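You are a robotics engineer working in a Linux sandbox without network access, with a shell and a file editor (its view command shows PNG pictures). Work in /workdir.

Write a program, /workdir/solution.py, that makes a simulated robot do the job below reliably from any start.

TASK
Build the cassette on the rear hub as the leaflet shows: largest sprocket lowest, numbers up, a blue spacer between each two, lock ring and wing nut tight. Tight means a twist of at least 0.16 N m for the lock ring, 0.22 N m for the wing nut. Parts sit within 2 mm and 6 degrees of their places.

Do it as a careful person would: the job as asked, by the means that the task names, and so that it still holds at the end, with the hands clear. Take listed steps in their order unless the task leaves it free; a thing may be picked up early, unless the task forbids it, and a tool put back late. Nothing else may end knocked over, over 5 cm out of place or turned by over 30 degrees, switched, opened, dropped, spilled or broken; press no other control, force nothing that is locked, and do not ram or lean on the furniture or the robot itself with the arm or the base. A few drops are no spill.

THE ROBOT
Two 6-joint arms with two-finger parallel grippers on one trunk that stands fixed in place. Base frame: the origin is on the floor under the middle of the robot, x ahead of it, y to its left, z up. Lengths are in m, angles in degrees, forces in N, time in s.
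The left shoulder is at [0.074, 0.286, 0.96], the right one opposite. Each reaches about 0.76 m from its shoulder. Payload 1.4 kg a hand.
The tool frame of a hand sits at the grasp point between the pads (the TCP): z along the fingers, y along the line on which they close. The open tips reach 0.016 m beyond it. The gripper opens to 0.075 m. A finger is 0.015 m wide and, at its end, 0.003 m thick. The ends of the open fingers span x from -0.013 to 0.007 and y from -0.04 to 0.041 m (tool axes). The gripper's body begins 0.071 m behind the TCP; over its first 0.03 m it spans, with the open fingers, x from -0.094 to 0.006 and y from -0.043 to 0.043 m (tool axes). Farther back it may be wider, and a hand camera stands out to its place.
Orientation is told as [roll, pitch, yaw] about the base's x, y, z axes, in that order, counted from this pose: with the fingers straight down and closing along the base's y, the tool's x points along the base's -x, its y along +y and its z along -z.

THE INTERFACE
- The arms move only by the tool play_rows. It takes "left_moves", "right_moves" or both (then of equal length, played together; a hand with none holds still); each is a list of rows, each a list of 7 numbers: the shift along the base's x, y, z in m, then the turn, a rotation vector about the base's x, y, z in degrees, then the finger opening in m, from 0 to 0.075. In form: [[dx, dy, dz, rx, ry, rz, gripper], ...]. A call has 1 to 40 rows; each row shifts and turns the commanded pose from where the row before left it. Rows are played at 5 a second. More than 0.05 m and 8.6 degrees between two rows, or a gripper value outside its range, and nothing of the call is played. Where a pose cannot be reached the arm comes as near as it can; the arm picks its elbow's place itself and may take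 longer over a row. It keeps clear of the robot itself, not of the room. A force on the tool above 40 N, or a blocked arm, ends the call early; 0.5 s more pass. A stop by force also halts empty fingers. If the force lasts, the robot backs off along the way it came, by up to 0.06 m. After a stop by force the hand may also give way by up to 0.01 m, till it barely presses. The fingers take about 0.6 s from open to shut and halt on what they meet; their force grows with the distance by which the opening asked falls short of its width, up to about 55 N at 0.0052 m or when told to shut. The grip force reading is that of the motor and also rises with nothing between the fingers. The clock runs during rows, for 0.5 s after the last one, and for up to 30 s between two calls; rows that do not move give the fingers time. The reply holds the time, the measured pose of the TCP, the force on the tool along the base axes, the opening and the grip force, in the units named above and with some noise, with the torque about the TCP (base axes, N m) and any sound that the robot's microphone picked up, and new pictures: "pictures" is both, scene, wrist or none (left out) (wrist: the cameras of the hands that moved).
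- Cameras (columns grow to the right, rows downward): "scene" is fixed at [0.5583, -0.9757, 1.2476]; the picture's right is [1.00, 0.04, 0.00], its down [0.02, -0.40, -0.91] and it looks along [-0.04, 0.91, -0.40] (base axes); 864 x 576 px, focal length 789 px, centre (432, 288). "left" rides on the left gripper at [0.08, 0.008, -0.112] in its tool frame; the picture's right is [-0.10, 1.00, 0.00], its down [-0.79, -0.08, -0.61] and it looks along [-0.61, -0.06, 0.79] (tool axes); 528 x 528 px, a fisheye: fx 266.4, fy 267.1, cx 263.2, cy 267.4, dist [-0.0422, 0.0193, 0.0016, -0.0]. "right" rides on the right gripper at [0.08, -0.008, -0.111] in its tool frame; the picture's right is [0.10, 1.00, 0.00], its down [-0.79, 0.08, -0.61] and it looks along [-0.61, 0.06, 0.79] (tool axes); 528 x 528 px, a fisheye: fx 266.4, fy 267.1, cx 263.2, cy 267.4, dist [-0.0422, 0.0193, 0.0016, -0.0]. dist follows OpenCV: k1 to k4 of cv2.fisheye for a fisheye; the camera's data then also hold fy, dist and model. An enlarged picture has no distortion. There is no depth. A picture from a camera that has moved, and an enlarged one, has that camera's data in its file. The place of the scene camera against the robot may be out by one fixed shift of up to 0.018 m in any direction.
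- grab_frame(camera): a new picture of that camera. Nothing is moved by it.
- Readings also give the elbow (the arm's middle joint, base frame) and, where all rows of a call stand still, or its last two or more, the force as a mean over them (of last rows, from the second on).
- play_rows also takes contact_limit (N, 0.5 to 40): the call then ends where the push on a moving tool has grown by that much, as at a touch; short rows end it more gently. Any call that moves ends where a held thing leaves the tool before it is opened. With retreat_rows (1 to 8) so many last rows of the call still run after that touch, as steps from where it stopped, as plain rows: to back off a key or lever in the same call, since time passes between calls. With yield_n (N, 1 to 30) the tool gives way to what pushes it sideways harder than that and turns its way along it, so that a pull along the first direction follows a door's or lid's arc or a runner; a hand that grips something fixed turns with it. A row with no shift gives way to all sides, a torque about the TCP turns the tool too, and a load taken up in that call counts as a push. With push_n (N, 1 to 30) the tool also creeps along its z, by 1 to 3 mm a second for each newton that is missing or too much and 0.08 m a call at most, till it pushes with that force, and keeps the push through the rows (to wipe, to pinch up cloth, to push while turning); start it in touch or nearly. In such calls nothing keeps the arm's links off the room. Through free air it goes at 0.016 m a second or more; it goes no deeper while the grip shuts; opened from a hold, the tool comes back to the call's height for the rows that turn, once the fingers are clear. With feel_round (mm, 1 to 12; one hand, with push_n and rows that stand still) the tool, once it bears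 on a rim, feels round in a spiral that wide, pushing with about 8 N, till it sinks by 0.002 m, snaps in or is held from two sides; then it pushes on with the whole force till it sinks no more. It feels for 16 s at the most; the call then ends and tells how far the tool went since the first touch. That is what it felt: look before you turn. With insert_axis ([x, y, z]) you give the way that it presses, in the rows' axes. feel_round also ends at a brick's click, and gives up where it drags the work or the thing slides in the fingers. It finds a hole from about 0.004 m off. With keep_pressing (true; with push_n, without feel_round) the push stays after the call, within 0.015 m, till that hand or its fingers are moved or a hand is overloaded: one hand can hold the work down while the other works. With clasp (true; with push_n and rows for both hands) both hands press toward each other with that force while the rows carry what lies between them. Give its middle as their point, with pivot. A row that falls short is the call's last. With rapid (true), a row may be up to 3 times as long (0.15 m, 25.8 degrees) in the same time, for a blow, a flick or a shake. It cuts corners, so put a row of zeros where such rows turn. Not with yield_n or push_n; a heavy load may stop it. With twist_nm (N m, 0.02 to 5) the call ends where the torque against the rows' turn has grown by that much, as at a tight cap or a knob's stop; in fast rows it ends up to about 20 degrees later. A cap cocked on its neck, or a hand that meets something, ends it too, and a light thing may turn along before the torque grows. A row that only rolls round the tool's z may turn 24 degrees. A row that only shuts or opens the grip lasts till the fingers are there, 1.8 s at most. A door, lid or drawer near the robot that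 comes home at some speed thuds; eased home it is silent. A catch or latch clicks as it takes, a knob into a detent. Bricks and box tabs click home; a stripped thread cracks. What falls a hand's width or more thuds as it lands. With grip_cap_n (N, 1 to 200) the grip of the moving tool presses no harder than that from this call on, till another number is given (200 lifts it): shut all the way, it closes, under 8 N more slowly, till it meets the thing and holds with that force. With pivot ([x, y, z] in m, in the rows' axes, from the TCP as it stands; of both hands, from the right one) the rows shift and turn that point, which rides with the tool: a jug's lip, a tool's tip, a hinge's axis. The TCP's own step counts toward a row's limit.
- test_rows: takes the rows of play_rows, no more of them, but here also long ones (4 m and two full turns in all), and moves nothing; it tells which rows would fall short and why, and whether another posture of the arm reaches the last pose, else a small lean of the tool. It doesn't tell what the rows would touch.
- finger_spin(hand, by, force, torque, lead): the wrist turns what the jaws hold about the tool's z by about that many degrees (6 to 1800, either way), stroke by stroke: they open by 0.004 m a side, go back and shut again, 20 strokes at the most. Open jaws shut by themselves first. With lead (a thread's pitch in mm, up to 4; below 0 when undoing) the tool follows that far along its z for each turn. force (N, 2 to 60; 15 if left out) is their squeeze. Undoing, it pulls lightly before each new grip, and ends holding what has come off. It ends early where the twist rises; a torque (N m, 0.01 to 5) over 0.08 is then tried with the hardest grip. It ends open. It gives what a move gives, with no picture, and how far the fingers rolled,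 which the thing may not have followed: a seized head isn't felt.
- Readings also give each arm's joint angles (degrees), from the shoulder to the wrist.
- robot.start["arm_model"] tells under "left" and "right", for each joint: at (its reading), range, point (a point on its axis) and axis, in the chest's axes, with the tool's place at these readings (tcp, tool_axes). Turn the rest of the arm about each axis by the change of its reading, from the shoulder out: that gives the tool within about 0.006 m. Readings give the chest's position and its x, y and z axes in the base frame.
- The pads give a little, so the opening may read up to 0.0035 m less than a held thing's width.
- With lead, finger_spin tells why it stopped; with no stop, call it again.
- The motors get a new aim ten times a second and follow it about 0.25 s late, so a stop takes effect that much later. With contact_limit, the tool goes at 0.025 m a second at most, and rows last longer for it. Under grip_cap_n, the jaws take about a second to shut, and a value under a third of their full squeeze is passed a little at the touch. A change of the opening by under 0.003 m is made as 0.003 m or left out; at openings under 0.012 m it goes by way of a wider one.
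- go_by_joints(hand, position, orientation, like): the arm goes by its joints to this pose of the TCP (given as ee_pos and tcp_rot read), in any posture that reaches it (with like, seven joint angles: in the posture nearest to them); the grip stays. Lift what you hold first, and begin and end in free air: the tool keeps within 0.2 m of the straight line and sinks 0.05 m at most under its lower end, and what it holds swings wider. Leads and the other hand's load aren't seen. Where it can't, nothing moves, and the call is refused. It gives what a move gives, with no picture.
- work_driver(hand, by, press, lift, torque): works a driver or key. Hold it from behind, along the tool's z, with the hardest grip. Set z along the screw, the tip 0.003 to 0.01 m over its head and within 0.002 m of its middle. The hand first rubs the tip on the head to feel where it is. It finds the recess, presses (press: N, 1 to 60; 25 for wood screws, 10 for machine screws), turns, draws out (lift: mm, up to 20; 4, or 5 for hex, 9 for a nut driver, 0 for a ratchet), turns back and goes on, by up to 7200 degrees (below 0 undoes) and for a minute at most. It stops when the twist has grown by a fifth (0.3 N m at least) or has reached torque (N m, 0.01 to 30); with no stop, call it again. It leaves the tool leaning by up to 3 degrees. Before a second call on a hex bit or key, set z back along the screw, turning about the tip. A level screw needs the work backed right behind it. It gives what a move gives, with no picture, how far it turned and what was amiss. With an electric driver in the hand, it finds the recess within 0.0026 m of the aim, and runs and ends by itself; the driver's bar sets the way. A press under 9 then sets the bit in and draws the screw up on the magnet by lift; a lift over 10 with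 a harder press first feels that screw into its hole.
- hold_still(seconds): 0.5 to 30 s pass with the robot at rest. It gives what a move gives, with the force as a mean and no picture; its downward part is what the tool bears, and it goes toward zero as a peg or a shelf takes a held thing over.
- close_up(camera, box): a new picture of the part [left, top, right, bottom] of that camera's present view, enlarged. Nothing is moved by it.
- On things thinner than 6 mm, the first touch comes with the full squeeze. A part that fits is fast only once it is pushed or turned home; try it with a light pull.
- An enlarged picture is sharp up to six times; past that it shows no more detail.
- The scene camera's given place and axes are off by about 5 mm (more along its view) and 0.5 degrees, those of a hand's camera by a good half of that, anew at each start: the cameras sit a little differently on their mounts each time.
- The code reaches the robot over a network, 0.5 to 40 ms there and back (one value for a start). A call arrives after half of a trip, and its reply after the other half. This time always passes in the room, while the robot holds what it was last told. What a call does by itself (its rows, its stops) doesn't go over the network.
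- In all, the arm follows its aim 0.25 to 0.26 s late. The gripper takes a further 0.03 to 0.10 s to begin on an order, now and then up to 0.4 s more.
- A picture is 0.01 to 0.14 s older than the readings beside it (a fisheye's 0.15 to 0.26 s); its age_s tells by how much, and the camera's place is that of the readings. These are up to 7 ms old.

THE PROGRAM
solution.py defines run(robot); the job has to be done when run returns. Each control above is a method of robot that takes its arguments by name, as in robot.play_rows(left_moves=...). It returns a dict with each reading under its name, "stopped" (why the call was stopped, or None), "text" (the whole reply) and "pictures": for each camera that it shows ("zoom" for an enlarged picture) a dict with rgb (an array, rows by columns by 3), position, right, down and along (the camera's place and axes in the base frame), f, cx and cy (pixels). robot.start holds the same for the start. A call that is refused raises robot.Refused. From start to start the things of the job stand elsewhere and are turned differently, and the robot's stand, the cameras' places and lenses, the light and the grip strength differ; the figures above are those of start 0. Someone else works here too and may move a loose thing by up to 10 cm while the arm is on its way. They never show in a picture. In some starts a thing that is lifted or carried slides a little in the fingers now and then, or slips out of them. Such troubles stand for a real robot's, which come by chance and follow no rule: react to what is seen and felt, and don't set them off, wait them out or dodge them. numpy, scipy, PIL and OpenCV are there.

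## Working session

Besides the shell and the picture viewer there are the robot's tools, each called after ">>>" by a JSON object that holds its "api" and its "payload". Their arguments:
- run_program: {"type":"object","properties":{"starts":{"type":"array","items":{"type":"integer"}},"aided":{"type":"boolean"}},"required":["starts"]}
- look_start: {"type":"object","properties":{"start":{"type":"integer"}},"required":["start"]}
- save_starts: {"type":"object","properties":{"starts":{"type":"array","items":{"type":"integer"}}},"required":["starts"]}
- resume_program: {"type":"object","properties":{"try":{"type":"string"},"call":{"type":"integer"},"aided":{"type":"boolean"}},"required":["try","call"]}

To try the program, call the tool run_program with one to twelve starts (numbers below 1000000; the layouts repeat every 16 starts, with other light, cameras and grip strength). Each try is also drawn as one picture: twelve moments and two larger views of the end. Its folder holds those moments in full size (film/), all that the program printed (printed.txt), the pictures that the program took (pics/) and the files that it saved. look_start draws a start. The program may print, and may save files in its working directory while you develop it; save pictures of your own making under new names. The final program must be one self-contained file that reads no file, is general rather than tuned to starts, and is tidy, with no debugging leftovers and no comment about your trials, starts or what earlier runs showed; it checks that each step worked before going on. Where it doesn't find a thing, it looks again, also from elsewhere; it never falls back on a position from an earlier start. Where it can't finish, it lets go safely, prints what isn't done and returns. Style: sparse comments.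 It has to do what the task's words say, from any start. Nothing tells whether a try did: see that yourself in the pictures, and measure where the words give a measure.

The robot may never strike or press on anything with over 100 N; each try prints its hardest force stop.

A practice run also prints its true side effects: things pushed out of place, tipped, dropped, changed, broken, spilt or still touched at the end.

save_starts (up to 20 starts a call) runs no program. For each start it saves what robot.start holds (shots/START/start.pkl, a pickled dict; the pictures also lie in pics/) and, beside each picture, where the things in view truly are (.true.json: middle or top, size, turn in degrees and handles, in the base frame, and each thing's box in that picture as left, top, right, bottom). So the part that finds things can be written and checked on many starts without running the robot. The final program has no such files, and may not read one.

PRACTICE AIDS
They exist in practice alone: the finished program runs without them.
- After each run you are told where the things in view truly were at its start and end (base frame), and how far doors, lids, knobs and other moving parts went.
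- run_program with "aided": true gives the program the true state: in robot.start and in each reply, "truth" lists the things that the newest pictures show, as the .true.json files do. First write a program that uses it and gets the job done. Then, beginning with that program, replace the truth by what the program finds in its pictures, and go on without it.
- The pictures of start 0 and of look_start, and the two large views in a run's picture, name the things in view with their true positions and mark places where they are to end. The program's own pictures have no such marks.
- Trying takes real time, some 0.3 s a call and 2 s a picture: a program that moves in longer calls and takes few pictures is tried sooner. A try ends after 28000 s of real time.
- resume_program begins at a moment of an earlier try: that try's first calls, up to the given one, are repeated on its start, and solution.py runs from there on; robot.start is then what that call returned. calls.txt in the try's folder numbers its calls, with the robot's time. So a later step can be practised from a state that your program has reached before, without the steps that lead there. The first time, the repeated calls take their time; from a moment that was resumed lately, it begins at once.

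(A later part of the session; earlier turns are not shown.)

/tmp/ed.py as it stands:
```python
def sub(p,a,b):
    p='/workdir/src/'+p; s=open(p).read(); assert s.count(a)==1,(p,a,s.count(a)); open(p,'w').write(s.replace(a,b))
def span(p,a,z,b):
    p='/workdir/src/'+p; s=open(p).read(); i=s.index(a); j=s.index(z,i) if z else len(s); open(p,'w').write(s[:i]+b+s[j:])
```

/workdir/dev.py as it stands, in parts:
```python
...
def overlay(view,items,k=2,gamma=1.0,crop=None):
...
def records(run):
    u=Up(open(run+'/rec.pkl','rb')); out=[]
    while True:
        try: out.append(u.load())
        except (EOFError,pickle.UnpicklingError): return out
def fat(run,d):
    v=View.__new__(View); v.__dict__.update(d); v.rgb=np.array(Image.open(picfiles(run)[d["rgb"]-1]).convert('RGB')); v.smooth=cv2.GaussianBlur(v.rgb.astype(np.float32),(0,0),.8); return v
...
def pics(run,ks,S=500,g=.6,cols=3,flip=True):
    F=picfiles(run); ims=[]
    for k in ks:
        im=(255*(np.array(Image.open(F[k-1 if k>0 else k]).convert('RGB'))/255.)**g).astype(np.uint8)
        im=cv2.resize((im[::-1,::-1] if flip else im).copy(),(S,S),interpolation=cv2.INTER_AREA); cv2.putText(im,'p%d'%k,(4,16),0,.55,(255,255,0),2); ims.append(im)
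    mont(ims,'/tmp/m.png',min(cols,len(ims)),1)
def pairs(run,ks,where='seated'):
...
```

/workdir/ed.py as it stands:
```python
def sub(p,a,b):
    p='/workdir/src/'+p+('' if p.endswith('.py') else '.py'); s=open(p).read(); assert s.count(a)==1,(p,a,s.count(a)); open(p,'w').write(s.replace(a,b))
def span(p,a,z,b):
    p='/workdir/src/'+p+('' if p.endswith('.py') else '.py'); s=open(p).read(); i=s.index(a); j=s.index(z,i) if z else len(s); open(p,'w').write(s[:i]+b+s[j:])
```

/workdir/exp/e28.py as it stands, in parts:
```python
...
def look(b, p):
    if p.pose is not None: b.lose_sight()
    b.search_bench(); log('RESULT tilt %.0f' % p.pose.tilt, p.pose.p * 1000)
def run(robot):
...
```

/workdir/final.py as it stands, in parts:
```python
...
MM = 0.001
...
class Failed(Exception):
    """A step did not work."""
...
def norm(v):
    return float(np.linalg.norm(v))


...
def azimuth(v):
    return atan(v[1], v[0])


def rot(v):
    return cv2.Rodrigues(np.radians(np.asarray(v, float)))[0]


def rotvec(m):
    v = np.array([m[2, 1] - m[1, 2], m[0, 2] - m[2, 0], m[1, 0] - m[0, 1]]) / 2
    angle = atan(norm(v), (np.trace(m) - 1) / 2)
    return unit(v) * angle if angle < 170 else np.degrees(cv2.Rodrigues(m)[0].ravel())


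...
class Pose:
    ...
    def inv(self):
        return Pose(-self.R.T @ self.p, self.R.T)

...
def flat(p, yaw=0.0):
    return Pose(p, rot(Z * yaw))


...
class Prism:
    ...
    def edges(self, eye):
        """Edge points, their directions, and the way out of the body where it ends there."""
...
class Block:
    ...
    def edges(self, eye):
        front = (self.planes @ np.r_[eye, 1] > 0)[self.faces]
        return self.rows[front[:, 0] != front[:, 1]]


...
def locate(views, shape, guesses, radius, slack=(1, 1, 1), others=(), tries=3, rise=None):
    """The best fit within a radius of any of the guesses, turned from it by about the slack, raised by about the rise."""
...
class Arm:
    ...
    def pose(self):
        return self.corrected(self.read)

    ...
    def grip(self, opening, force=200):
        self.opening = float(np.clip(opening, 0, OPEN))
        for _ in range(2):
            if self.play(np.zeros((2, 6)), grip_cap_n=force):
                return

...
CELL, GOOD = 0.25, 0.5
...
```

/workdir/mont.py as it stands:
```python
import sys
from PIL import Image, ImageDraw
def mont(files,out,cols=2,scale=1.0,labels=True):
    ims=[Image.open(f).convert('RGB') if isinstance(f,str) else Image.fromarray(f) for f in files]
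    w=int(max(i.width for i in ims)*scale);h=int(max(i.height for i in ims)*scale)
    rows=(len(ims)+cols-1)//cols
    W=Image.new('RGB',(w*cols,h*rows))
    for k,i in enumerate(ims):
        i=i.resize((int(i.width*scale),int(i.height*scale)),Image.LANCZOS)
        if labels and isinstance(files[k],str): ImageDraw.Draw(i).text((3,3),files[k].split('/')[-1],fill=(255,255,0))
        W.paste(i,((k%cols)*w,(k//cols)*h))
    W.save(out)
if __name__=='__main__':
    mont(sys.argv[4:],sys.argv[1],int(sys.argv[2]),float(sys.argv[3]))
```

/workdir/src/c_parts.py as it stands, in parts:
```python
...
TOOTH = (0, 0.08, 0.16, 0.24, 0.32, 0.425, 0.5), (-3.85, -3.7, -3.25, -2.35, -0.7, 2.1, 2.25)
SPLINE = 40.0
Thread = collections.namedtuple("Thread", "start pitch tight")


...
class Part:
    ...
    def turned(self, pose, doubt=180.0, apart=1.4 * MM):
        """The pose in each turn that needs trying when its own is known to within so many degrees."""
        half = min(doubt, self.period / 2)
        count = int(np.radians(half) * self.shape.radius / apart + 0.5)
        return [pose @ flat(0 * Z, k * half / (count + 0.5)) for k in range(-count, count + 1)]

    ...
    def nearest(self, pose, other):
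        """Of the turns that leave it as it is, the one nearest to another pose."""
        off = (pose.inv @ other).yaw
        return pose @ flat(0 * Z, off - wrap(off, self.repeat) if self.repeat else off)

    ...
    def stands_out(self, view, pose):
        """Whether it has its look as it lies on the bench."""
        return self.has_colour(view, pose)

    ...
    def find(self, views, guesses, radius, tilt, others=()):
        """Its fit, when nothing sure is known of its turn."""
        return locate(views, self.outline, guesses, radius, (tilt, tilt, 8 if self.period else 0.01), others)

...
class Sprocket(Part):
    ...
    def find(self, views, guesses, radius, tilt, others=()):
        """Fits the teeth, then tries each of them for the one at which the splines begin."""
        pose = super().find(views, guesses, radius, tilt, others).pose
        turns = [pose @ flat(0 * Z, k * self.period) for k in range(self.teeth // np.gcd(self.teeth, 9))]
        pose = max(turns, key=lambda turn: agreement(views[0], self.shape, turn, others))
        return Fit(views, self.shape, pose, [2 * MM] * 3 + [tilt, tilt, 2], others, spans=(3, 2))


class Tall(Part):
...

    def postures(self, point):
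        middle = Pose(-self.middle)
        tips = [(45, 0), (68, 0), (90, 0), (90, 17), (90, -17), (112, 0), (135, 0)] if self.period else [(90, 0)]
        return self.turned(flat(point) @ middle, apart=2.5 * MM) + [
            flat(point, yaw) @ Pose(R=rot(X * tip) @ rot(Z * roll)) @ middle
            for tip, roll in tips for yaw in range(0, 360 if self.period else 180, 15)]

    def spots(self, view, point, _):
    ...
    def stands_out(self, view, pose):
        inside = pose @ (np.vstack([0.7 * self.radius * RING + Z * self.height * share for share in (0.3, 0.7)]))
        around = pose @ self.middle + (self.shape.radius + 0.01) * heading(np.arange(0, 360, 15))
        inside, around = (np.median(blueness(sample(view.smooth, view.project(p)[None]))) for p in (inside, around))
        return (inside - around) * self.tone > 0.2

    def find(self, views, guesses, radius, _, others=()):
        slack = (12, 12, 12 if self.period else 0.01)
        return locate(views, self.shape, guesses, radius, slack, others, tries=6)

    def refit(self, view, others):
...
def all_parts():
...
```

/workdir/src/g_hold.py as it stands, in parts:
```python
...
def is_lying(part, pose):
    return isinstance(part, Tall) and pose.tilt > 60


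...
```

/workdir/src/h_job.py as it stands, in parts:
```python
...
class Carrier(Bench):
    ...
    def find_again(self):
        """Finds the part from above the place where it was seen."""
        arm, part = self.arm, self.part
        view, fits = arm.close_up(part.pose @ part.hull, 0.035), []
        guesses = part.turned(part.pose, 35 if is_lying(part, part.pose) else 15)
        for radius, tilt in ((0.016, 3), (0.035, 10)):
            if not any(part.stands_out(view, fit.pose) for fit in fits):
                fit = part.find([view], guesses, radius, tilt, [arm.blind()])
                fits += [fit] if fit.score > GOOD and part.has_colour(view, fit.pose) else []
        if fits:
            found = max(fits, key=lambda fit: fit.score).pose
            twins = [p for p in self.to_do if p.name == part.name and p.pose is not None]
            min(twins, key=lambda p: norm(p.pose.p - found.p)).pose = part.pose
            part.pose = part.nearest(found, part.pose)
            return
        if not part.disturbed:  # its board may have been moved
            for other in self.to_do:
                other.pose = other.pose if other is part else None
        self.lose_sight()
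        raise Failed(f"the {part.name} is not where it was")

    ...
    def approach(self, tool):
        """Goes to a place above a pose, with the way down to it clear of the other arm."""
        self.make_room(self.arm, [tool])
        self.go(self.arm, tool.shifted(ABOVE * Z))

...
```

```bash
cd /workdir; for d in runs/055_*; do echo "## $d"; grep -E "=====|RESULT|TROUBLE|  w |NO GRASP|Error|Stuck|Failed|STOPPED|NOT ON" $d/log.txt | sed -E 's/^\[p([0-9]+) [0-9.]+s\] +/\1 /; s/===== wing nut /= /; s/\[ *[-0-9. ]+\]//' | cut -c1-90 | tr '\n' ';'; echo; done
```

```text
## runs/055_start544
63 = right make tent 60;67 w 11.9 of 13.0;73 RESULT tilt 126 ;73 ===== righting;77 w 13.0 of 13.0;83 RESULT tilt 90 ;83 NO GRASP;88 RESULT tilt 90 ;88 NO GRASP;93 RESULT tilt 90 ;93 = right make tent -60;97 w 11.9 of 13.0;103 RESULT tilt 126 ;103 ===== mount;108 w 12.4 of 13.0;109 = right lean 78 yaw 220 slant 0;113 w 12.2 of 12.6;149 STOPPED play_rows stopped in row 12 (left hand): the torque grew by the amount asked; ;
## runs/055_start549
57 = right make tent 0;61 w 11.8 of 13.0;67 RESULT tilt 89 ;67 = right shuffle 126 0;71 w 12.1 of 12.6;77 RESULT tilt 93 ;77 = right shuffle 126 0;81 w 12.1 of 12.6;87 RESULT tilt 87 ;87 = right make tent 90;91 w 13.6 of 13.0;97 RESULT tilt 97 ;97 ===== mount;99 TROUBLE the wing nut has moved;99 = right lean 75 yaw 240 slant 0;100 TROUBLE the wing nut is not where it was;100 NOT ON HUB;107 TROUBLE the wing nut is not where it was;107 NOT ON HUB;113 TROUBLE the wing nut is not where it was;113 NOT ON HUB;119 TROUBLE the wing nut is not where it was;119 NOT ON HUB;125 TROUBLE the wing nut is not where it was;125 NOT ON HUB;131 TROUBLE the wing nut is not where it was;131 NOT ON HUB;137 TROUBLE the wing nut is not where it was;137 NOT ON HUB;143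 TROUBLE the wing nut is not where it was;143 NOT ON HUB;149 TROUBLE the wing nut is not where it was;149 NOT ON HUB;155 TROUBLE the wing nut is not where it was;155 NOT ON HUB;161 TROUBLE the wing nut is not where it was;    log('===== mount'); b.mount(nut);    raise Failed(f"the {part.name} is not where it was");<run_path>.Failed: the wing nut is not where it was;
## runs/055_start551
58 = right make tent 0;62 TROUBLE something keeps the fingers from the wing nut;62 = right make tent 0;68 w 15.5 of 13.0;68 TROUBLE the fingers missed the wing nut;68 = right make tent 0;72 w 11.9 of 13.0;79 RESULT tilt 90 ;79 = right shuffle 126 0;83 w 12.2 of 12.6;97 RESULT tilt 88 ;97 NO GRASP;110 RESULT tilt 88 ;110 = right make tent 30;114 w 16.9 of 13.0;114 TROUBLE the fingers missed the wing nut;114 = right make tent 90;115 TROUBLE the wing nut is not where it was;121 = right make tent 90;125 w 11.9 of 13.0;132 RESULT tilt 125 ;132 ===== mount;136 w 11.9 of 13.0;137 = right lean 75 yaw 220 slant 0;141 w 11.9 of 12.6;150 TROUBLE the wing nut is not on its thread;156 STOPPED play_rows stopped in row 31 (left hand): the torque grew by the amount asked; ;170 STOPPED play_rows stopped in row 3 (left hand): the torque grew by the amount asked; t;
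## runs/055_start560
61 = right make tent 0;66 w 11.8 of 13.0;72 RESULT tilt 127 ;72 ===== righting;76 w 11.8 of 13.0;82 RESULT tilt 91 ;82 NO GRASP;87 RESULT tilt 91 ;87 NO GRASP;92 RESULT tilt 91 ;92 = right make tent -30;96 w 12.5 of 13.0;102 RESULT tilt 91 ;102 ===== mount;102 = right lean 75 yaw 200 slant 0;106 w 12.0 of 12.6;142 STOPPED play_rows stopped in row 13 (left hand): the torque grew by the amount asked; ;
## runs/055_start565
58 = right make tent 0;62 w 11.7 of 13.0;63 TROUBLE the right arm has no clear way;63 = right make tent 0;68 w 11.7 of 13.0;74 RESULT tilt 89 ;74 = right shuffle 126 0;83 w 12.2 of 12.6;89 RESULT tilt 88 ;89 NO GRASP;94 RESULT tilt 88 ;94 = right make tent 0;98 w 11.7 of 13.0;105 RESULT tilt 125 ;105 ===== mount;109 w 11.7 of 13.0;110 = right lean 82 yaw 220 slant 0;111 TROUBLE that side of the wing nut rests on the bench;115 w 11.7 of 13.0;116 = right lean 75 yaw 240 slant 0;120 w 12.1 of 12.6;127 TROUBLE the wing nut is not on its thread;133 STOPPED play_rows stopped in row 31 (left hand): the torque grew by the amount asked; ;146 STOPPED play_rows stopped in row 26 (left hand): the torque grew by the amount asked; ;
## runs/055_start567
58 = right make tent 90;62 TROUBLE something keeps the fingers from the wing nut;62 = right make tent 90;67 TROUBLE the wing nut has moved;67 = right make tent 90;69 TROUBLE the wing nut has moved;86 RESULT tilt 125 ;86 ===== righting;90 w 11.8 of 13.0;96 RESULT tilt 91 ;96 NO GRASP;101 RESULT tilt 91 ;101 NO GRASP;106 RESULT tilt 91 ;106 = right make tent 30;110 w 11.8 of 13.0;159 RESULT tilt 126 ;159 ===== mount;163 w 11.8 of 13.0;164 = left lean 75 yaw 150 slant 0;171 w 12.2 of 12.6;178 TROUBLE the wing nut is not on its thread;
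## runs/055_start576
59 = right make tent 0;63 w 11.8 of 13.0;69 RESULT tilt 127 ;69 ===== righting;74 w 11.8 of 13.0;80 RESULT tilt 91 ;80 = right shuffle 126 0;85 w 12.0 of 12.6;91 RESULT tilt 90 ;91 = right shuffle 126 0;95 w 12.0 of 12.6;101 RESULT tilt 91 ;101 = right make tent 60;105 w 11.8 of 13.0;111 RESULT tilt 126 ;111 ===== mount;115 w 11.8 of 13.0;116 = right lean 75 yaw 230 slant 0;117 TROUBLE that side of the wing nut rests on the bench;121 w 12.9 of 13.0;122 = right lean 75 yaw 200 slant 0;127 w 12.0 of 12.6;169 STOPPED play_rows stopped in row 13 (left hand): the torque grew by the amount asked; ;
## runs/055_start581
57 = right make tent 0;58 TROUBLE the wing nut is not where it was;122 RESULT tilt 125 ;122 ===== righting;126 w 11.8 of 13.0;132 RESULT tilt 91 ;132 = left shuffle 126 0;143 w 12.2 of 12.6;149 RESULT tilt 91 ;149 NO GRASP;154 RESULT tilt 91 ;154 = left make tent 60;158 w 12.7 of 13.0;164 RESULT tilt 91 ;164 ===== mount;164 = left lean 75 yaw 140 slant 0;169 w 12.0 of 12.6;191 STOPPED play_rows stopped in row 6 (left hand): the torque grew by the amount asked; t;
## runs/055_start583
59 = right make tent -90;64 TROUBLE something keeps the fingers from the wing nut;64 = right make tent 60;67 TROUBLE something keeps the fingers from the wing nut;67 = right make tent 60;71 w 14.8 of 13.0;78 RESULT tilt 89 ;78 = right shuffle 126 0;82 w 12.5 of 12.6;89 RESULT tilt 89 ;89 = right shuffle 126 0;93 w 12.1 of 12.6;100 RESULT tilt 88 ;100 = right make tent 0;104 w 13.7 of 13.0;111 RESULT tilt 89 ;111 ===== mount;111 = right lean 75 yaw 250 slant 0;115 w 12.1 of 12.6;122 TROUBLE the wing nut is not on its thread;126 STOPPED play_rows stopped in row 31 (left hand): the torque grew by the amount asked; ;140 STOPPED play_rows stopped in row 24 (left hand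): the torque grew by the amount asked; ;
```

```bash
cd /workdir && grep -A14 "===== mount" runs/055_start549/log.txt | cut -c1-150; cat > /tmp/f.py <<'E'
from dev import *
ims=[]
for run,ks in (('runs/055_start549',(97,98,99,100,106,107,113,119)),('runs/055_start581',(58,)),('runs/055_start551',(115,)),('runs/055_start567',(67,69))):
    R=records(run)
    for k in ks:
        rs=[r for r in R if r['tag']=='locate' and r['views'][0]['rgb']==k]
        if not rs: continue
        r=max(rs,key=lambda r:r['score']); v=fat(run,r['views'][0])
        print(run[-3:],k,[(x['where'],round(x['score'],2)) for x in rs],'tilt %.0f'%r['pose'].tilt,r['pose'].p*1000,r['pose'].R[2],'guess',r['guess'][len(r['guess'])//2].p*1000,r['guess'][len(r['guess'])//2].R[2])
        im=overlay(v,[(r['shape'],r['pose'])],k=1,gamma=.7); im=cv2.resize(im[::-1,::-1].copy(),(400,400),interpolation=cv2.INTER_AREA); cv2.putText(im,'%s p%d'%(run[-3:],k),(4,16),0,.55,(255,255,0),2); ims.append(im)
mont(ims,'/tmp/m.png',4,1)
E
timeout 200 python3 - < /tmp/f.py
```

```text
[p97 260.6s] ===== mount
[p99 273.4s] close 0.04 [4.36 2.95 4.99] yaw -0.1 tilt [ 0.97 -0.17]
[p99 273.4s] TROUBLE the wing nut has moved
[p99 276.2s] ===== wing nut right lean 75 yaw 240 slant 0
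[p100 280.7s] TROUBLE the wing nut is not where it was
[p100 285.0s] NOT ON HUB
[p107 301.6s] TROUBLE the wing nut is not where it was
[p107 305.6s] NOT ON HUB
[p113 321.1s] TROUBLE the wing nut is not where it was
[p113 325.2s] NOT ON HUB
[p119 340.7s] TROUBLE the wing nut is not where it was
[p119 344.7s] NOT ON HUB
[p125 359.4s] TROUBLE the wing nut is not where it was
[p125 363.4s] NOT ON HUB
[p131 378.2s] TROUBLE the wing nut is not where it was
--
    log('===== mount'); b.mount(nut)
                        ~~~~~~~^^^^^
  File "solution.py", line 2254, in mount
    if self.advance():
       ~~~~~~~~~~~~^^
  File "solution.py", line 2202, in advance
    self.expected = self.fetch()
                    ~~~~~~~~~~^^
  File "solution.py", line 2148, in fetch
    if self.move_within_reach():
       ~~~~~~~~~~~~~~~~~~~~~~^^
  File "solution.py", line 1512, in move_within_reach
    self.pick()
    ~~~~~~~~~^^
  File "solution.py", line 1598, in pick
549 97 [('find<scan', 0.59)] tilt 97 [ 321.43 -232.19  746.28] [-0.19  0.97 -0.13] guess [ 320.56 -232.1   757.08] [0. 1. 0.]
549 98 [('find<find_again', 0.38), ('find<find_again', 0.56)] tilt 104 [ 362.18 -249.95  769.41] [ 0.34  0.91 -0.24] guess [ 321.43 -232.19  746.28] [-0.19  0.97 -0.13]
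549 99 [('refit<look_closely', 0.04), ('refit<look_closely', 0.05), ('refit<look_closely', 0.06)] tilt 104 [ 368.56 -249.5   773.25] [ 0.61  0.76 -0.23] guess [ 362.18 -249.95  769.41] [ 0.59  0.77 -0.24]
549 100 [('find<find_again', 0.15), ('find<find_again', 0.23)] tilt 108 [ 419.11 -235.83  755.64] [ 0.77  0.56 -0.3 ] guess [ 362.18 -249.95  769.41] [ 0.34  0.91 -0.24]
549 106 [('find<scan', 0.61)] tilt 97 [ 320.92 -231.43  746.62] [-0.19  0.97 -0.12] guess [ 320.38 -231.33  757.08] [0. 1. 0.]
549 107 [('find<find_again', 0.36), ('find<find_again', 0.41)] tilt 99 [ 325.74 -213.76  783.56] [-0.72  0.68 -0.16] guess [ 320.92 -231.43  746.62] [-0.19  0.97 -0.12]
549 113 [('find<find_again', 0.4), ('find<find_again', 0.38)] tilt 94 [ 312.66 -225.83  735.85] [-0.28  0.96 -0.08] guess [ 321.73 -231.65  745.94] [-0.2   0.97 -0.13]
549 119 [('find<find_again', 0.4), ('find<find_again', 0.38)] tilt 94 [ 313.21 -226.24  733.77] [-0.17  0.98 -0.08] guess [ 321.44 -231.79  746.84] [-0.21  0.97 -0.12]
581 58 [('find<find_again', 0.14), ('find<find_again', 0.4)] tilt 84 [ 330.57 -207.27  752.88] [0.53 0.84 0.1 ] guess [ 311.61 -240.61  745.57] [-0.03  1.   -0.01]
551 115 [('find<find_again', 0.5), ('find<find_again', 0.5)] tilt 83 [ 246.67 -210.36  745.49] [-0.39  0.91  0.12] guess [ 246.81 -205.86  754.76] [0.2  0.98 0.01]
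567 67 [('refit<look_closely', 0.27), ('refit<look_closely', 0.22), ('refit<look_closely', 0.28)] tilt 91 [ 248.87 -208.79  755.92] [-0.01  1.   -0.02] guess [ 252.45 -208.91  753.59] [-0.01  1.    0.01]
567 69 [('refit<look_closely', 0.13), ('refit<look_closely', 0.16), ('refit<look_closely', 0.16)] tilt 95 [ 287.47 -174.3   772.33] [-0.07  0.99 -0.1 ] guess [ 284.41 -177.1   765.12] [-0.11  0.99 -0.12]
```

View /tmp/m.png

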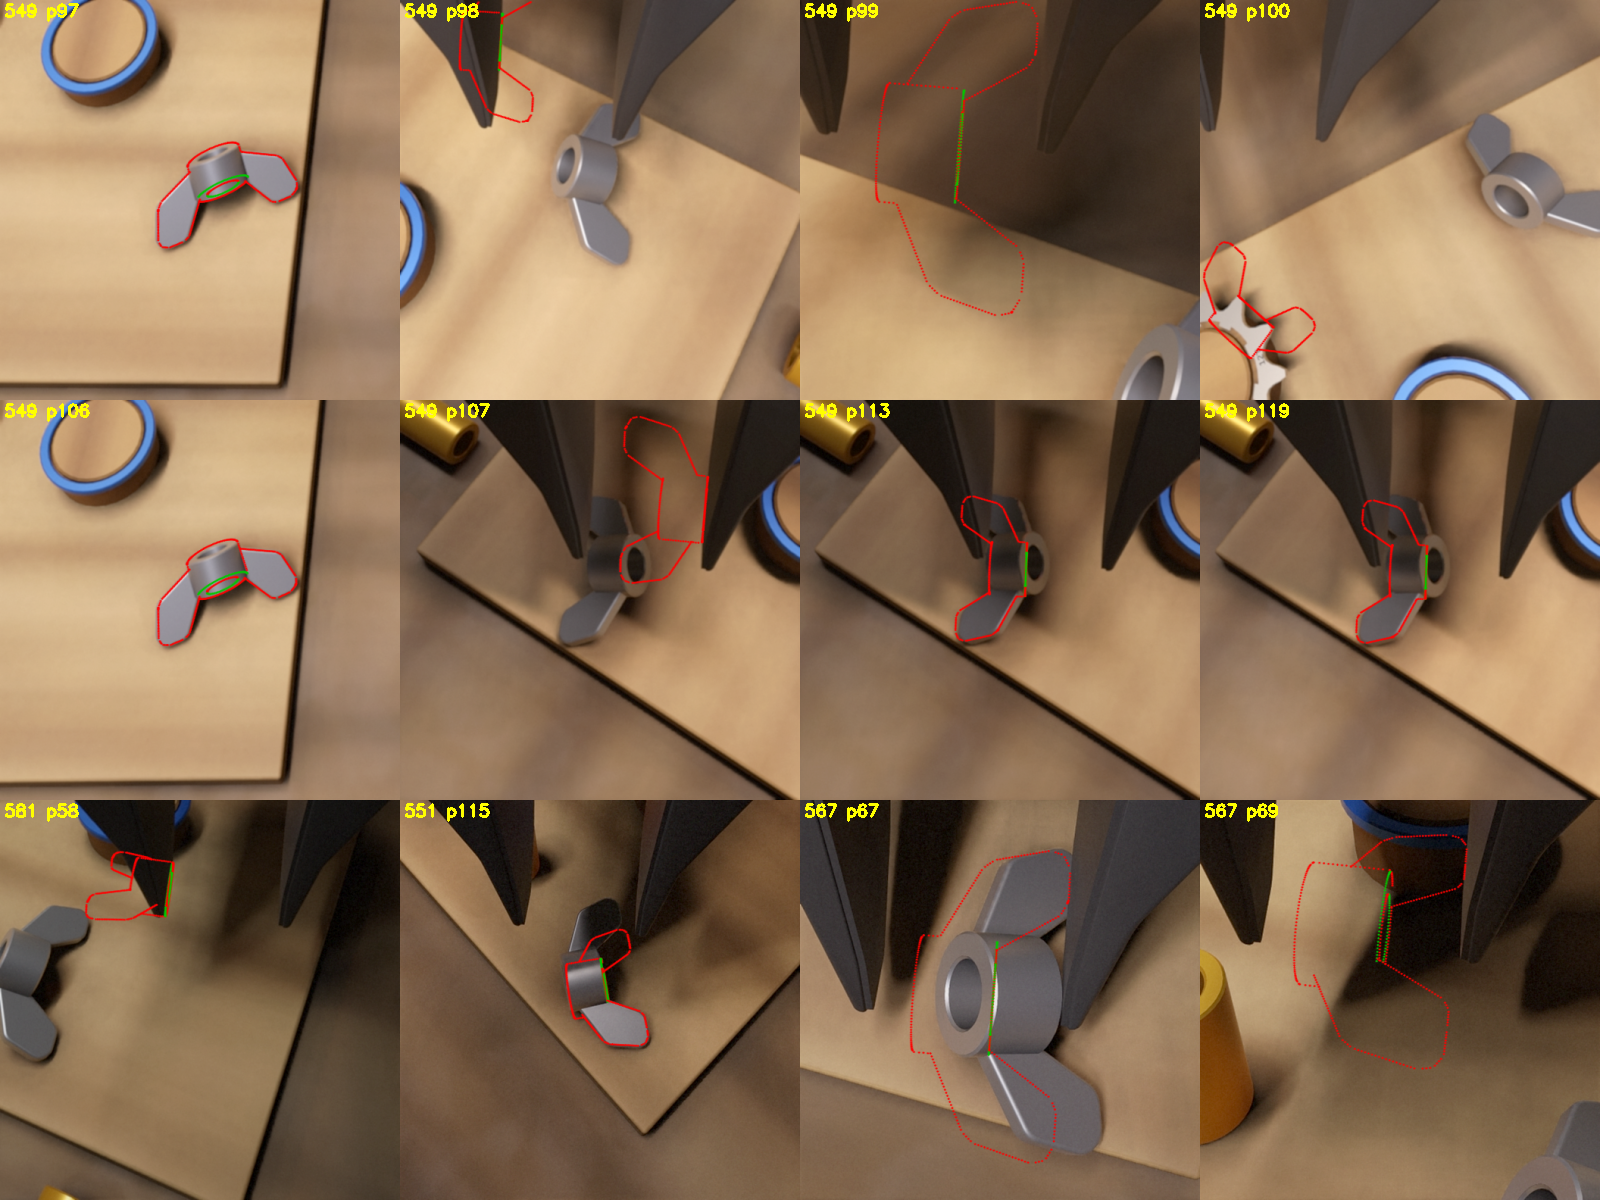

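```bash
cd /workdir && sed -n '/^class Shape/,$p' src/b_vision.py
```

```text
class Shape:
    """Bodies that belong together; the hidden ones only block the view."""

    def __init__(self, bodies, hidden=()):
        self.bodies, self.solids = bodies, [*bodies, *hidden]
        self.radius = max(body.radius for body in bodies)

    def hides(self, points, eye):
        hidden = np.zeros(len(points), bool)
        for body in self.solids:
            hidden[~hidden] = body.hides(points[~hidden], eye)
        return hidden

    def edges(self, view, pose, others=()):
        """What the view should show: points in the shape's frame, pixels, normals, which are outline."""
        eye = pose.inv @ view.pose.p
        e = np.vstack([body.edges(eye) for body in self.bodies])
        e = e[view.shows(view.project(pose @ e[:, :3]))]
        e = e[~self.hides(e[:, :3], eye)]
        for shape, at in others:
            e = e[~shape.hides(at.inv @ pose @ e[:, :3], at.inv @ view.pose.p)]
        px = view.project(pose @ e[:, :3])
        along, out = (view.project(pose @ (e[:, :3] + 0.1 * MM * e[:, k:k + 3])) - px for k in (3, 6))
        normal = unit(along[:, ::-1] * [1, -1])
        side = (normal * out).sum(1)
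        return e[:, :3], px, normal * np.where(side < 0, -1, 1)[:, None], abs(side) > 1e-9


# ---------------------------------------------------------------- fitting shapes to pictures

def correlate(field, px, normal):
    """How well the edges match the field, for each shift."""
    low = np.floor(px.min(0)).astype(int)
    at = np.rint(px - low).astype(int)
    template = np.zeros((*(at.max(0) + 1)[::-1], 2), np.float32)
    doubled = np.stack([normal[:, 0] ** 2 - normal[:, 1] ** 2, 2 * normal[:, 0] * normal[:, 1]], -1)
    np.add.at(template, (at[:, 1], at[:, 0]), doubled / len(px))
    return cv2.matchTemplate(field, template, cv2.TM_CCORR)


def summits(score, count, apart):
    """The highest points of a map, as (value, pixel)."""
    score = score.copy()
    for _ in range(count):
        _, best, _, at = cv2.minMaxLoc(score)
        cv2.circle(score, at, int(apart), -1, -1)
        yield best, np.array(at)


def search(view, shape, guesses, radius, others=(), count=1):
    """Slides each guess across the view; gives (match, pose) where they match best, the best first."""
    size = view.pixel_size(guesses[0].p)
    shrink = min(1.0, size / (0.45 * MM))
    reach, field = int(radius / size * shrink) + 2, view.grain(shrink)
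    field = np.pad(field, ((reach + 2, reach + 2),) * 2 + ((0, 0),))
    found = []
    for guess in guesses:
        _, px, normal, _ = shape.edges(view, guess, others)
        if len(px) < 20:
            continue
        px = (px + 0.5) * shrink - 0.5
        low, high = np.floor(px.min(0)).astype(int) + 2, np.rint(px.max(0)).astype(int) + 2 * reach + 3
        score = correlate(field[low[1]:high[1], low[0]:high[0]], px, normal)
        across = view.pose.R.T[:2] * MM
        gain = view.project(guess.p + across) - view.project(guess.p)
        for best, at in summits(score, count, shape.radius / size * shrink):
            found.append((best, guess.shifted(np.linalg.solve(gain.T, (at - reach) / shrink) @ across)))
    return sorted(found, key=lambda f: -f[0])


def edge_peaks(image, px, normal, span):
    """Along each normal: the offsets of the edges met, and their strength."""
    steps = np.arange(-span - 1, span + 1.1, 0.5)
    line = px[:, None] + steps[:, None] * normal[:, None]
    along = normal[:, None, ::-1] * [1, -1]
    across = sample(image, line + 0.5 * normal[:, None]) - sample(image, line - 0.5 * normal[:, None])
    slant = sample(image, line + 0.5 * along) - sample(image, line - 0.5 * along)
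    s = np.linalg.norm(across, axis=2)
    before, here, after = s[:, :-2], s[:, 1:-1], s[:, 2:]
    peak = (here > before) & (here >= after) & (np.linalg.norm(slant, axis=2)[:, 1:-1] < 0.5 * here)
    offset = steps[1:-1] + 0.25 * (before - after) / np.minimum(before + after - 2 * here, -1e-6)
    return np.where(peak, offset, 0), np.where(peak, here ** 2 / (here ** 2 + 40), 0)


def agreement(view, shape, pose, others=()):
    """How well the shape's edges meet those in the view, as it stands."""
    _, px, normal, _ = shape.edges(view, pose, others)
    if not len(px):
        return 0.0
    offset, strength = edge_peaks(view.smooth, px, normal, 3)
    return (strength / (1 + (offset / 1.2) ** 2)).max(1).mean()


class Fit:
    """The pose at which a shape's edges meet those in the views.

    loose: how far the guess may be out, in m along and in degrees about its own axes.
    score: the share of the edges that were found. doubt: the covariance of the position.
    """

    def __init__(self, views, shape, guess, loose, others=(), spans=(8, 5, 3, 2, 2), start=None):
        self.pose, self.score, self.doubt = start or guess, 0.0, np.eye(3)
        self.guess, self.prior, self.swell = guess, np.diag(1 / np.r_[loose, 0.5] ** 2), 0.0
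        for span in spans:
            edges = [shape.edges(view, self.pose, others) for view in views]
            if min(len(e[0]) for e in edges) < 12:
                self.score = 0.0
                return
            peaks = [edge_peaks(view.smooth, e[1], e[2], span) for view, e in zip(views, edges)]
            offset, strength = (np.vstack(p) for p in zip(*peaks))
            outline = np.hstack([e[3] for e in edges])
            for width in (0.6 * span, 0.45 * span, 0.35 * span):
                self.step(views, edges, offset, strength, outline, width)

    def step(self, views, edges, offset, strength, outline, width):
        def shown(pose):
            return np.hstack([((v.project(pose @ p) - px) * n).sum(1) for v, (p, px, n, _) in zip(views, edges)])

        def moved(x):
            return self.pose @ Pose(x[:3], rot(x[3:6]))

        now, nudge = shown(self.pose), np.r_[[0.01 * MM] * 3, [0.02] * 3]
        slope = np.stack([(shown(moved(d)) - now) / d.sum() for d in np.diag(nudge)] + [outline], -1)
        miss = offset - (now + self.swell * outline)[:, None]
        weight = strength / (1 + (miss / width) ** 2) ** 2
        rows, best = np.arange(len(now)), weight.argmax(1)
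        miss, weight = miss[rows, best], weight[rows, best] * np.where(outline, 1.0, 0.4)
        close = (abs(miss) < 1.0) * np.minimum(1, 3 * strength[rows, best])
        self.score = float(np.average(close, weights=np.where(outline, 1.0, 0.4))) * min(1.0, len(now) / 80)
        off = self.guess.inv @ self.pose
        weighted = slope.T * weight / (2 * width ** 2)
        info = weighted @ slope + self.prior
        x = np.linalg.solve(info, weighted @ miss - self.prior @ np.r_[off.p, rotvec(off.R), self.swell])
        self.doubt = self.pose.R @ np.linalg.inv(info)[:3, :3] @ self.pose.R.T
        self.pose, self.swell = moved(x), self.swell + x[6]


def locate(views, shape, guesses, radius, slack=(1, 1, 1), others=(), tries=3, rise=None):
    """The best fit within a radius of any of the guesses, turned from it by about the slack, raised by about the rise."""
    ray = guesses[0].p - views[0].pose.p
    pace = max(np.clip(1.2 * MM * norm(ray) / shape.radius, 3 * MM, 10 * MM), len(guesses) * radius / 60)
    depths = np.arange(-int(radius / pace), int(radius / pace) + 1) * pace
    starts = search(views[0], shape, [g.shifted(unit(ray) * d) for d in depths for g in guesses], radius, others)
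    starts = [start for _, start in starts]

    def fit_from(start, **options):
        guess = min(guesses, key=lambda g: norm(g.R - start.R))
        return Fit(views, shape, guess, [radius, radius, rise or radius, *slack], others, start=start, **options)

    fits = [fit_from(start) for start in starts[:tries]]
    for start in guesses[:1] + starts[:2 + len(guesses) // 20]:
        if not any(fit.score > 0.7 for fit in fits):
            fits.append(fit_from(start, spans=(20, 14, 10, 7, 5, 3, 2, 2)))
    return max(fits, key=lambda fit: fit.score)
```

```bash
cd /workdir && cp -r src old/src_055 && python3 - <<'E'
exec(open('/workdir/ed.py').read())
sub('c_parts.py','''    def postures(self, point):
        middle = Pose(-self.middle)
        tips = [(45, 0), (68, 0), (90, 0), (90, 17), (90, -17), (112, 0), (135, 0)] if self.period else [(90, 0)]
        return self.turned(flat(point) @ middle, apart=2.5 * MM) + [
            flat(point, yaw) @ Pose(R=rot(X * tip) @ rot(Z * roll)) @ middle
            for tip, roll in tips for yaw in range(0, 360 if self.period else 180, 15)]
''','''    def fallen(self, point, yaw, tip, roll):
        return flat(point, yaw) @ Pose(R=rot(X * tip) @ rot(Z * roll)) @ Pose(-self.middle)

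    def postures(self, point):
        tips = [*NUT_RESTS, (45, 0), (68, 0), (108, 0), (145, 0)] if self.period else [(90, 0)]
        return self.turned(flat(point - self.middle), apart=2.5 * MM) + [
            self.fallen(point, yaw, *tip) for tip in tips for yaw in range(0, 360 if self.period else 180, 15)]
''')
sub('c_parts.py','''        slack = (12, 12, 12 if self.period else 0.01)
        return locate(views, self.shape, guesses, radius, slack, others, tries=6)
''','''        """The ways in which a nut can rest have much the same outline, so each is tried."""
        slack = (12, 12, 12 if self.period else 0.01)
        fits = [locate(views, self.shape, guesses, radius, slack, others, tries=6)]
        first = fits[0].pose
        for rest in NUT_RESTS if self.period and first.tilt > 60 else ():
            turns = [self.fallen(first @ self.middle, azimuth(first.R[:, 2]) + turn, *rest) for turn in (90, 78, 102, 66, 114)]
            fits.append(locate(views, self.shape, turns, 0.012, slack, others))
        for fit in fits:
            seen, whole = (len(self.shape.edges(views[0], fit.pose, screens)[0]) for screens in (others, ()))
            fit.score *= min(1.0, seen / (0.6 * whole + 1))
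        return max(fits, key=lambda fit: fit.score + 0.03 * (fit is fits[0]))
''')
sub('c_parts.py','''SPLINE = 40.0
''','''SPLINE = 40.0
NUT_RESTS = (90, 0), (90, 17), (90, -17), (126, 0)  # tilt and roll
''')
sub('h_job.py','''        guesses = part.turned(part.pose, 35 if is_lying(part, part.pose) else 15)
        for radius, tilt in ((0.016, 3), (0.035, 10)):
''','''        alike = part.turned(part.pose, 35 if is_lying(part, part.pose) else 15)
        anyhow = [(part.postures(part.pose @ part.middle), 0.035, 10)] if isinstance(part, Tall) else []
        for guesses, radius, tilt in [(alike, 0.016, 3), (alike, 0.035, 10), *anyhow]:
''')
sub('h_job.py','''        if not part.disturbed:  # its board may have been moved
''','''        if not part.disturbed:  # its board may have been moved
            self.tried = []
''')
sub('h_job.py','''        arm, part = self.arm, self.part
        arm.grip(self.hold.opening)
        self.tried.append((arm, part.pose @ self.hold.tool))
        self.approach(part.pose @ self.hold.tool)
        self.tried.pop()
        self.find_again()
''','''        arm, part, planned = self.arm, self.part, self.part.pose
        arm.grip(self.hold.opening)
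        self.tried.append((arm, planned @ self.hold.tool))
        self.approach(planned @ self.hold.tool)
        self.find_again()
        self.tried.pop()
        if (planned.inv @ part.pose).tilt > 22:
            raise Failed(f"the {part.name} lies otherwise than it seemed")
''')
E
cat > /tmp/f.py <<'E'
from dev import *
import time,sys
P=all_parts(); nut,sl=P[19],P[17]
runs=sorted(glob.glob('runs/055_start*'))+sorted(glob.glob('runs/051_start*'))
for run in runs[int(sys.argv[1])::2]:
    try: R=records(run)
    except Exception as e: print(run,e); continue
    by={}
    for r in R:
        if r['tag']=='locate' and r['where'] in('find<find_again','find<scan') and r['k'].get('tries')==6: by.setdefault(r['views'][0]['rgb'],[]).append(r)
    out=[];n=0;T=0
    for k,rs in by.items():
        r=rs[0]; part=nut if len(r['shape'].bodies)==3 else sl
        old=max(rs,key=lambda r:r['score'])
        if r['where']=='find<scan' and old['score']<.3: continue
        try: v=fat(run,r['views'][0])
        except Exception as e: out.append('nopic'); break
        others=r['a'][2]; t=time.time()
        if r['where']=='find<scan': f=part.find([v],part.postures(r['guess'][-1]@part.middle),.018,12,others)
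        else:
            fits=[]; g=r['guess']
            for G,rad in ((g,.016),(g,.035),(part.postures(g[len(g)//2]@part.middle),.035)):
                if not any(x.score>GOOD and part.stands_out(v,x.pose) for x in fits): fits.append(part.find([v],G,rad,3,others))
            f=max(fits,key=lambda f:f.score)
        n+=1; T=max(T,time.time()-t)
        d=old['pose'].inv@part.nearest(f.pose,old['pose'])
        if abs(f.score-old['score'])>.05 or norm(rotvec(d.R))>8 and part is nut or f.score<.5:
            out.append('p%d %s %s %.2f->%.2f tilt %.0f->%.0f rot %.0f'%(k,part.name[:4],r['where'][5:],old['score'],f.score,old['pose'].tilt,f.pose.tilt,norm(rotvec(d.R))))
    print(run[-12:],n,'%.1fs'%T,out,flush=True)
E
(timeout 560 python3 - 0 < /tmp/f.py > /tmp/o0 2>&1 &  timeout 560 python3 - 1 < /tmp/f.py > /tmp/o1 2>&1; wait); cat /tmp/o0 /tmp/o1
```

```text
055_start544 13 1.9s ['p6 slee scan 0.43->0.43 tilt 91->91 rot 0', 'p110 wing find_again 0.71->0.85 tilt 91->91 rot 2']
055_start551 37 2.8s ['p19 slee scan 0.44->0.44 tilt 97->97 rot 0', 'p24 slee scan 0.39->0.39 tilt 93->93 rot 0', 'p78 wing scan 0.38->0.38 tilt 53->53 rot 0', 'p89 wing scan 0.42->0.42 tilt 69->69 rot 0', 'p90 wing scan 0.49->0.49 tilt 89->89 rot 0', 'p91 wing scan 0.46->0.46 tilt 70->70 rot 0', 'p92 wing scan 0.46->0.46 tilt 74->74 rot 0', 'p94 wing scan 0.47->0.47 tilt 84->84 rot 0', 'p95 wing scan 0.45->0.45 tilt 54->54 rot 0', 'p96 wing scan 0.50->0.50 tilt 86->86 rot 0', 'p102 wing scan 0.44->0.44 tilt 89->89 rot 0', 'p103 wing scan 0.44->0.44 tilt 89->89 rot 0', 'p104 wing scan 0.45->0.45 tilt 89->89 rot 0', 'p105 wing scan 0.41->0.44 tilt 84->73 rot 85', 'p106 wing scan 0.50->0.50 tilt 63->63 rot 0', 'p107 wing scan 0.44->0.44 tilt 63->63 rot 0', 'p108 wing scan 0.42->0.42 tilt 51->51 rot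 0', 'p109 wing scan 0.48->0.48 tilt 86->86 rot 0', 'p110 wing scan 0.67->0.68 tilt 88->90 rot 17', 'p115 wing find_again 0.50->0.78 tilt 83->89 rot 43', 'p120 wing scan 0.40->0.40 tilt 53->53 rot 0', 'p131 wing scan 0.38->0.38 tilt 53->53 rot 0']
055_start565 16 2.0s ['p19 slee scan 0.45->0.45 tilt 84->84 rot 0', 'p104 wing scan 0.39->0.39 tilt 51->51 rot 0']
055_start576 18 2.3s ['p22 slee scan 0.31->0.31 tilt 87->87 rot 0', 'p31 slee scan 0.49->0.49 tilt 90->90 rot 0', 'p69 wing scan 0.66->0.78 tilt 127->126 rot 3', 'p80 wing scan 0.72->0.78 tilt 91->91 rot 1']
055_start583 20 2.6s ['p19 slee scan 0.43->0.43 tilt 83->83 rot 0', 'p24 slee scan 0.37->0.37 tilt 92->92 rot 0', 'p41 wing scan 0.44->0.45 tilt 87->124 rot 92', 'p42 wing scan 0.61->0.63 tilt 90->82 rot 11', 'p77 wing scan 0.35->0.35 tilt 54->54 rot 0', 'p88 wing scan 0.38->0.38 tilt 66->66 rot 0', 'p99 wing scan 0.38->0.38 tilt 66->66 rot 0', 'p110 wing scan 0.36->0.36 tilt 54->54 rot 0']
051_start497 12 2.5s ['p7 slee scan 0.35->0.35 tilt 91->91 rot 0', 'p20 wing scan 0.41->0.41 tilt 91->91 rot 0', 'p21 wing scan 0.35->0.42 tilt 91->91 rot 3', 'p35 slee scan 0.47->0.47 tilt 96->96 rot 0', 'p36 slee scan 0.40->0.40 tilt 95->95 rot 0', 'p38 wing scan 0.32->0.33 tilt 84->99 rot 152']
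051_start501 5 1.5s []
051_start503 8 2.5s ['p19 slee scan 0.43->0.43 tilt 84->84 rot 0', 'p24 slee scan 0.39->0.39 tilt 93->93 rot 0']
051_start505 5 1.0s []
051_start508 9 1.0s ['p282 slee scan 0.48->0.48 tilt 91->91 rot 0']
051_start511 4 1.1s []
055_start549 33 6.4s ['p77 wing scan 0.58->0.69 tilt 93->89 rot 6', 'p97 wing scan 0.59->0.65 tilt 97->122 rot 33', 'p98 wing find_again 0.56->0.78 tilt 104->124 rot 29', 'p100 wing find_again 0.23->0.88 tilt 108->124 rot 53', 'p105 wing scan 0.40->0.40 tilt 53->53 rot 0', 'p106 wing scan 0.61->0.65 tilt 97->122 rot 33', 'p107 wing find_again 0.41->0.79 tilt 99->125 rot 53', 'p112 wing scan 0.59->0.64 tilt 97->122 rot 33', 'p113 wing find_again 0.40->0.78 tilt 94->125 rot 36', 'p118 wing scan 0.60->0.63 tilt 97->122 rot 33', 'p119 wing find_again 0.40->0.76 tilt 94->125 rot 33', 'p124 wing scan 0.62->0.64 tilt 97->122 rot 33', 'p125 wing find_again 0.41->0.79 tilt 100->125 rot 55', 'p130 wing scan 0.60->0.64 tilt 97->122 rot 33', 'p131 wing find_again 0.42->0.74 tilt 99->125 rot 55', 'p136 wing scan 0.60->0.64 tilt 97->122 rot 33', 'p137 wing find_again 0.37->0.74 tilt 94->125 rot 43', 'p142 wing scan 0.58->0.63 tilt 97->122 rot 32', 'p143 wing find_again 0.40->0.73 tilt 100->125 rot 26', 'p148 wing scan 0.61->0.64 tilt 97->122 rot 33', 'p149 wing find_again 0.43->0.73 tilt 100->125 rot 60', 'p154 wing scan 0.59->0.64 tilt 97->122 rot 32', 'p155 wing find_again 0.40->0.77 tilt 94->125 rot 33', 'p160 wing scan 0.59->0.63 tilt 97->122 rot 33', 'p161 wing find_again 0.40->0.72 tilt 94->124 rot 40']
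055_start560 14 1.9s ['p7 slee scan 0.41->0.41 tilt 75->75 rot 0', 'p18 slee scan 0.44->0.44 tilt 75->75 rot 0', 'p25 slee scan 0.31->0.31 tilt 88->88 rot 0']
055_start567 35 2.5s ['p19 slee scan 0.47->0.47 tilt 83->83 rot 0', 'p24 slee scan 0.39->0.39 tilt 94->94 rot 0', 'p68 wing find_again 0.58->0.86 tilt 97->124 rot 30', 'p74 wing scan 0.43->0.43 tilt 70->70 rot 0', 'p75 wing scan 0.45->0.45 tilt 90->74 rot 46', 'p76 wing scan 0.46->0.46 tilt 70->70 rot 0', 'p77 wing scan 0.47->0.47 tilt 84->84 rot 0', 'p78 wing scan 0.47->0.47 tilt 64->64 rot 0', 'p79 wing scan 0.43->0.43 tilt 71->71 rot 0', 'p80 wing scan 0.46->0.44 tilt 85->85 rot 0', 'p81 wing scan 0.49->0.49 tilt 86->86 rot 0', 'p120 wing scan 0.42->0.42 tilt 89->89 rot 0', 'p121 wing scan 0.45->0.45 tilt 91->91 rot 0', 'p122 wing scan 0.44->0.47 tilt 85->85 rot 2', 'p123 wing scan 0.44->0.44 tilt 73->73 rot 0', 'p124 wing scan 0.44->0.44 tilt 65->65 rot 0', 'p125 wing scan 0.43->0.43 tilt 85->85 rot 0', 'p126 wing scan 0.44->0.42 tilt 54->54 rot 1', 'p140 wing scan 0.48->0.48 tilt 89->89 rot 0', 'p141 wing scan 0.33->0.35 tilt 89->87 rot 128', 'p150 wing scan 0.40->0.40 tilt 53->53 rot 0', 'p159 wing scan 0.81->0.89 tilt 126->125 rot 1']
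055_start581 22 5.6s ['p39 wing scan 0.39->0.39 tilt 85->85 rot 0', 'p58 wing find_again 0.40->0.48 tilt 84->82 rot 36', 'p65 wing scan 0.40->0.40 tilt 56->56 rot 0', 'p80 wing scan 0.43->0.43 tilt 72->72 rot 0', 'p81 wing scan 0.46->0.46 tilt 90->90 rot 0', 'p82 wing scan 0.44->0.44 tilt 71->71 rot 0', 'p119 wing scan 0.41->0.41 tilt 89->89 rot 0', 'p120 wing scan 0.45->0.48 tilt 91->91 rot 1', 'p121 wing scan 0.39->0.39 tilt 71->71 rot 0']
051_start496 6 1.8s ['p16 slee scan 0.34->0.34 tilt 87->87 rot 0', 'p23 slee scan 0.33->0.33 tilt 91->91 rot 0']
051_start500 10 1.1s ['p17 slee scan 0.45->0.45 tilt 83->83 rot 0', 'p281 slee scan 0.43->0.43 tilt 91->91 rot 0', 'p283 slee scan 0.40->0.40 tilt 91->91 rot 0']
051_start502 5 2.2s ['p22 slee scan 0.47->0.47 tilt 91->91 rot 0']
051_start504 6 2.4s ['p49 wing scan 0.70->0.75 tilt 92->92 rot 2']
051_start506 5 2.1s ['p17 slee scan 0.36->0.36 tilt 86->86 rot 0']
051_start509 4 1.1s []
```

```bash
cd /workdir && grep -E "RESULT|TRUTH|SOUND" runs/055_start581/log.txt | head; grep -E "RESULT" runs/055_start565/log.txt runs/055_start549/log.txt| head -20; cat > /tmp/f.py <<'E'
from dev import *
ims=[]
for run in ('runs/055_start581','runs/055_start565','runs/055_start549'):
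    R=records(run)
    rs=[r for r in R if r['tag']=='locate' and r['k'].get('tries')==6 and len(r['shape'].bodies)==3 and r['score']>.5 and r['views'][0]['rgb']<(123 if '581' in run else 60)]
    for r in rs:
        v=fat(run,r['views'][0]); k=r['views'][0]['rgb']
        print(run[-3:],k,r['where'],round(r['score'],2),'tilt %.0f'%r['pose'].tilt,r['pose'].p*1000,r['pose'].R[2])
        im=overlay(v,[(r['shape'],r['pose'])],k=1,gamma=.7); im=cv2.resize(im[::-1,::-1].copy(),(330,330),interpolation=cv2.INTER_AREA); cv2.putText(im,'%s p%d'%(run[-3:],k),(4,16),0,.55,(255,255,0),2); ims.append(im)
mont(ims[:12],'/tmp/m.png',4,1)
E
timeout 200 python3 - < /tmp/f.py
```

```text
[p122 124.3s] RESULT tilt 125 [ 283.83 -171.11  762.5 ]
[p132 184.2s] RESULT tilt 91 [251.06  97.12 748.73]
[p149 256.9s] RESULT tilt 91 [251.01  97.25 747.5 ]
[p154 259.8s] RESULT tilt 91 [250.98  97.36 747.77]
[p164 315.1s] RESULT tilt 91 [241.01  91.77 746.31]
runs/055_start565/log.txt:[p74 134.9s] RESULT tilt 89 [ 313.39 -250.24  757.37]
runs/055_start565/log.txt:[p89 206.3s] RESULT tilt 88 [ 314.79 -248.4   753.2 ]
runs/055_start565/log.txt:[p94 209.1s] RESULT tilt 88 [ 314.87 -248.38  752.82]
runs/055_start565/log.txt:[p105 246.9s] RESULT tilt 125 [ 312.07 -247.05  758.98]
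runs/055_start549/log.txt:[p67 106.9s] RESULT tilt 89 [ 310.16 -244.7   754.55]
runs/055_start549/log.txt:[p77 161.9s] RESULT tilt 93 [ 314.47 -245.28  748.43]
runs/055_start549/log.txt:[p87 206.9s] RESULT tilt 87 [ 311.76 -246.41  756.74]
runs/055_start549/log.txt:[p97 260.6s] RESULT tilt 97 [ 321.43 -232.19  746.28]
581 40 find<scan 0.67 tilt 88 [ 304.91 -220.09  739.45] [-0.05  1.    0.04]
581 83 find<scan 0.88 tilt 125 [ 284.67 -169.87  762.43] [-0.    0.82 -0.57]
581 122 find<scan 0.85 tilt 125 [ 283.83 -171.11  762.5 ] [-0.    0.82 -0.57]
565 40 find<scan 0.75 tilt 86 [ 301.18 -217.41  747.28] [-0.04  1.    0.07]
565 59 find<find_again 0.83 tilt 91 [ 309.97 -242.63  753.86] [-0.04  1.   -0.02]
549 39 find<scan 0.65 tilt 87 [ 302.79 -218.88  739.3 ] [-0.04  1.    0.06]
549 58 find<find_again 0.78 tilt 91 [ 310.02 -242.32  753.49] [-0.02  1.   -0.01]
```

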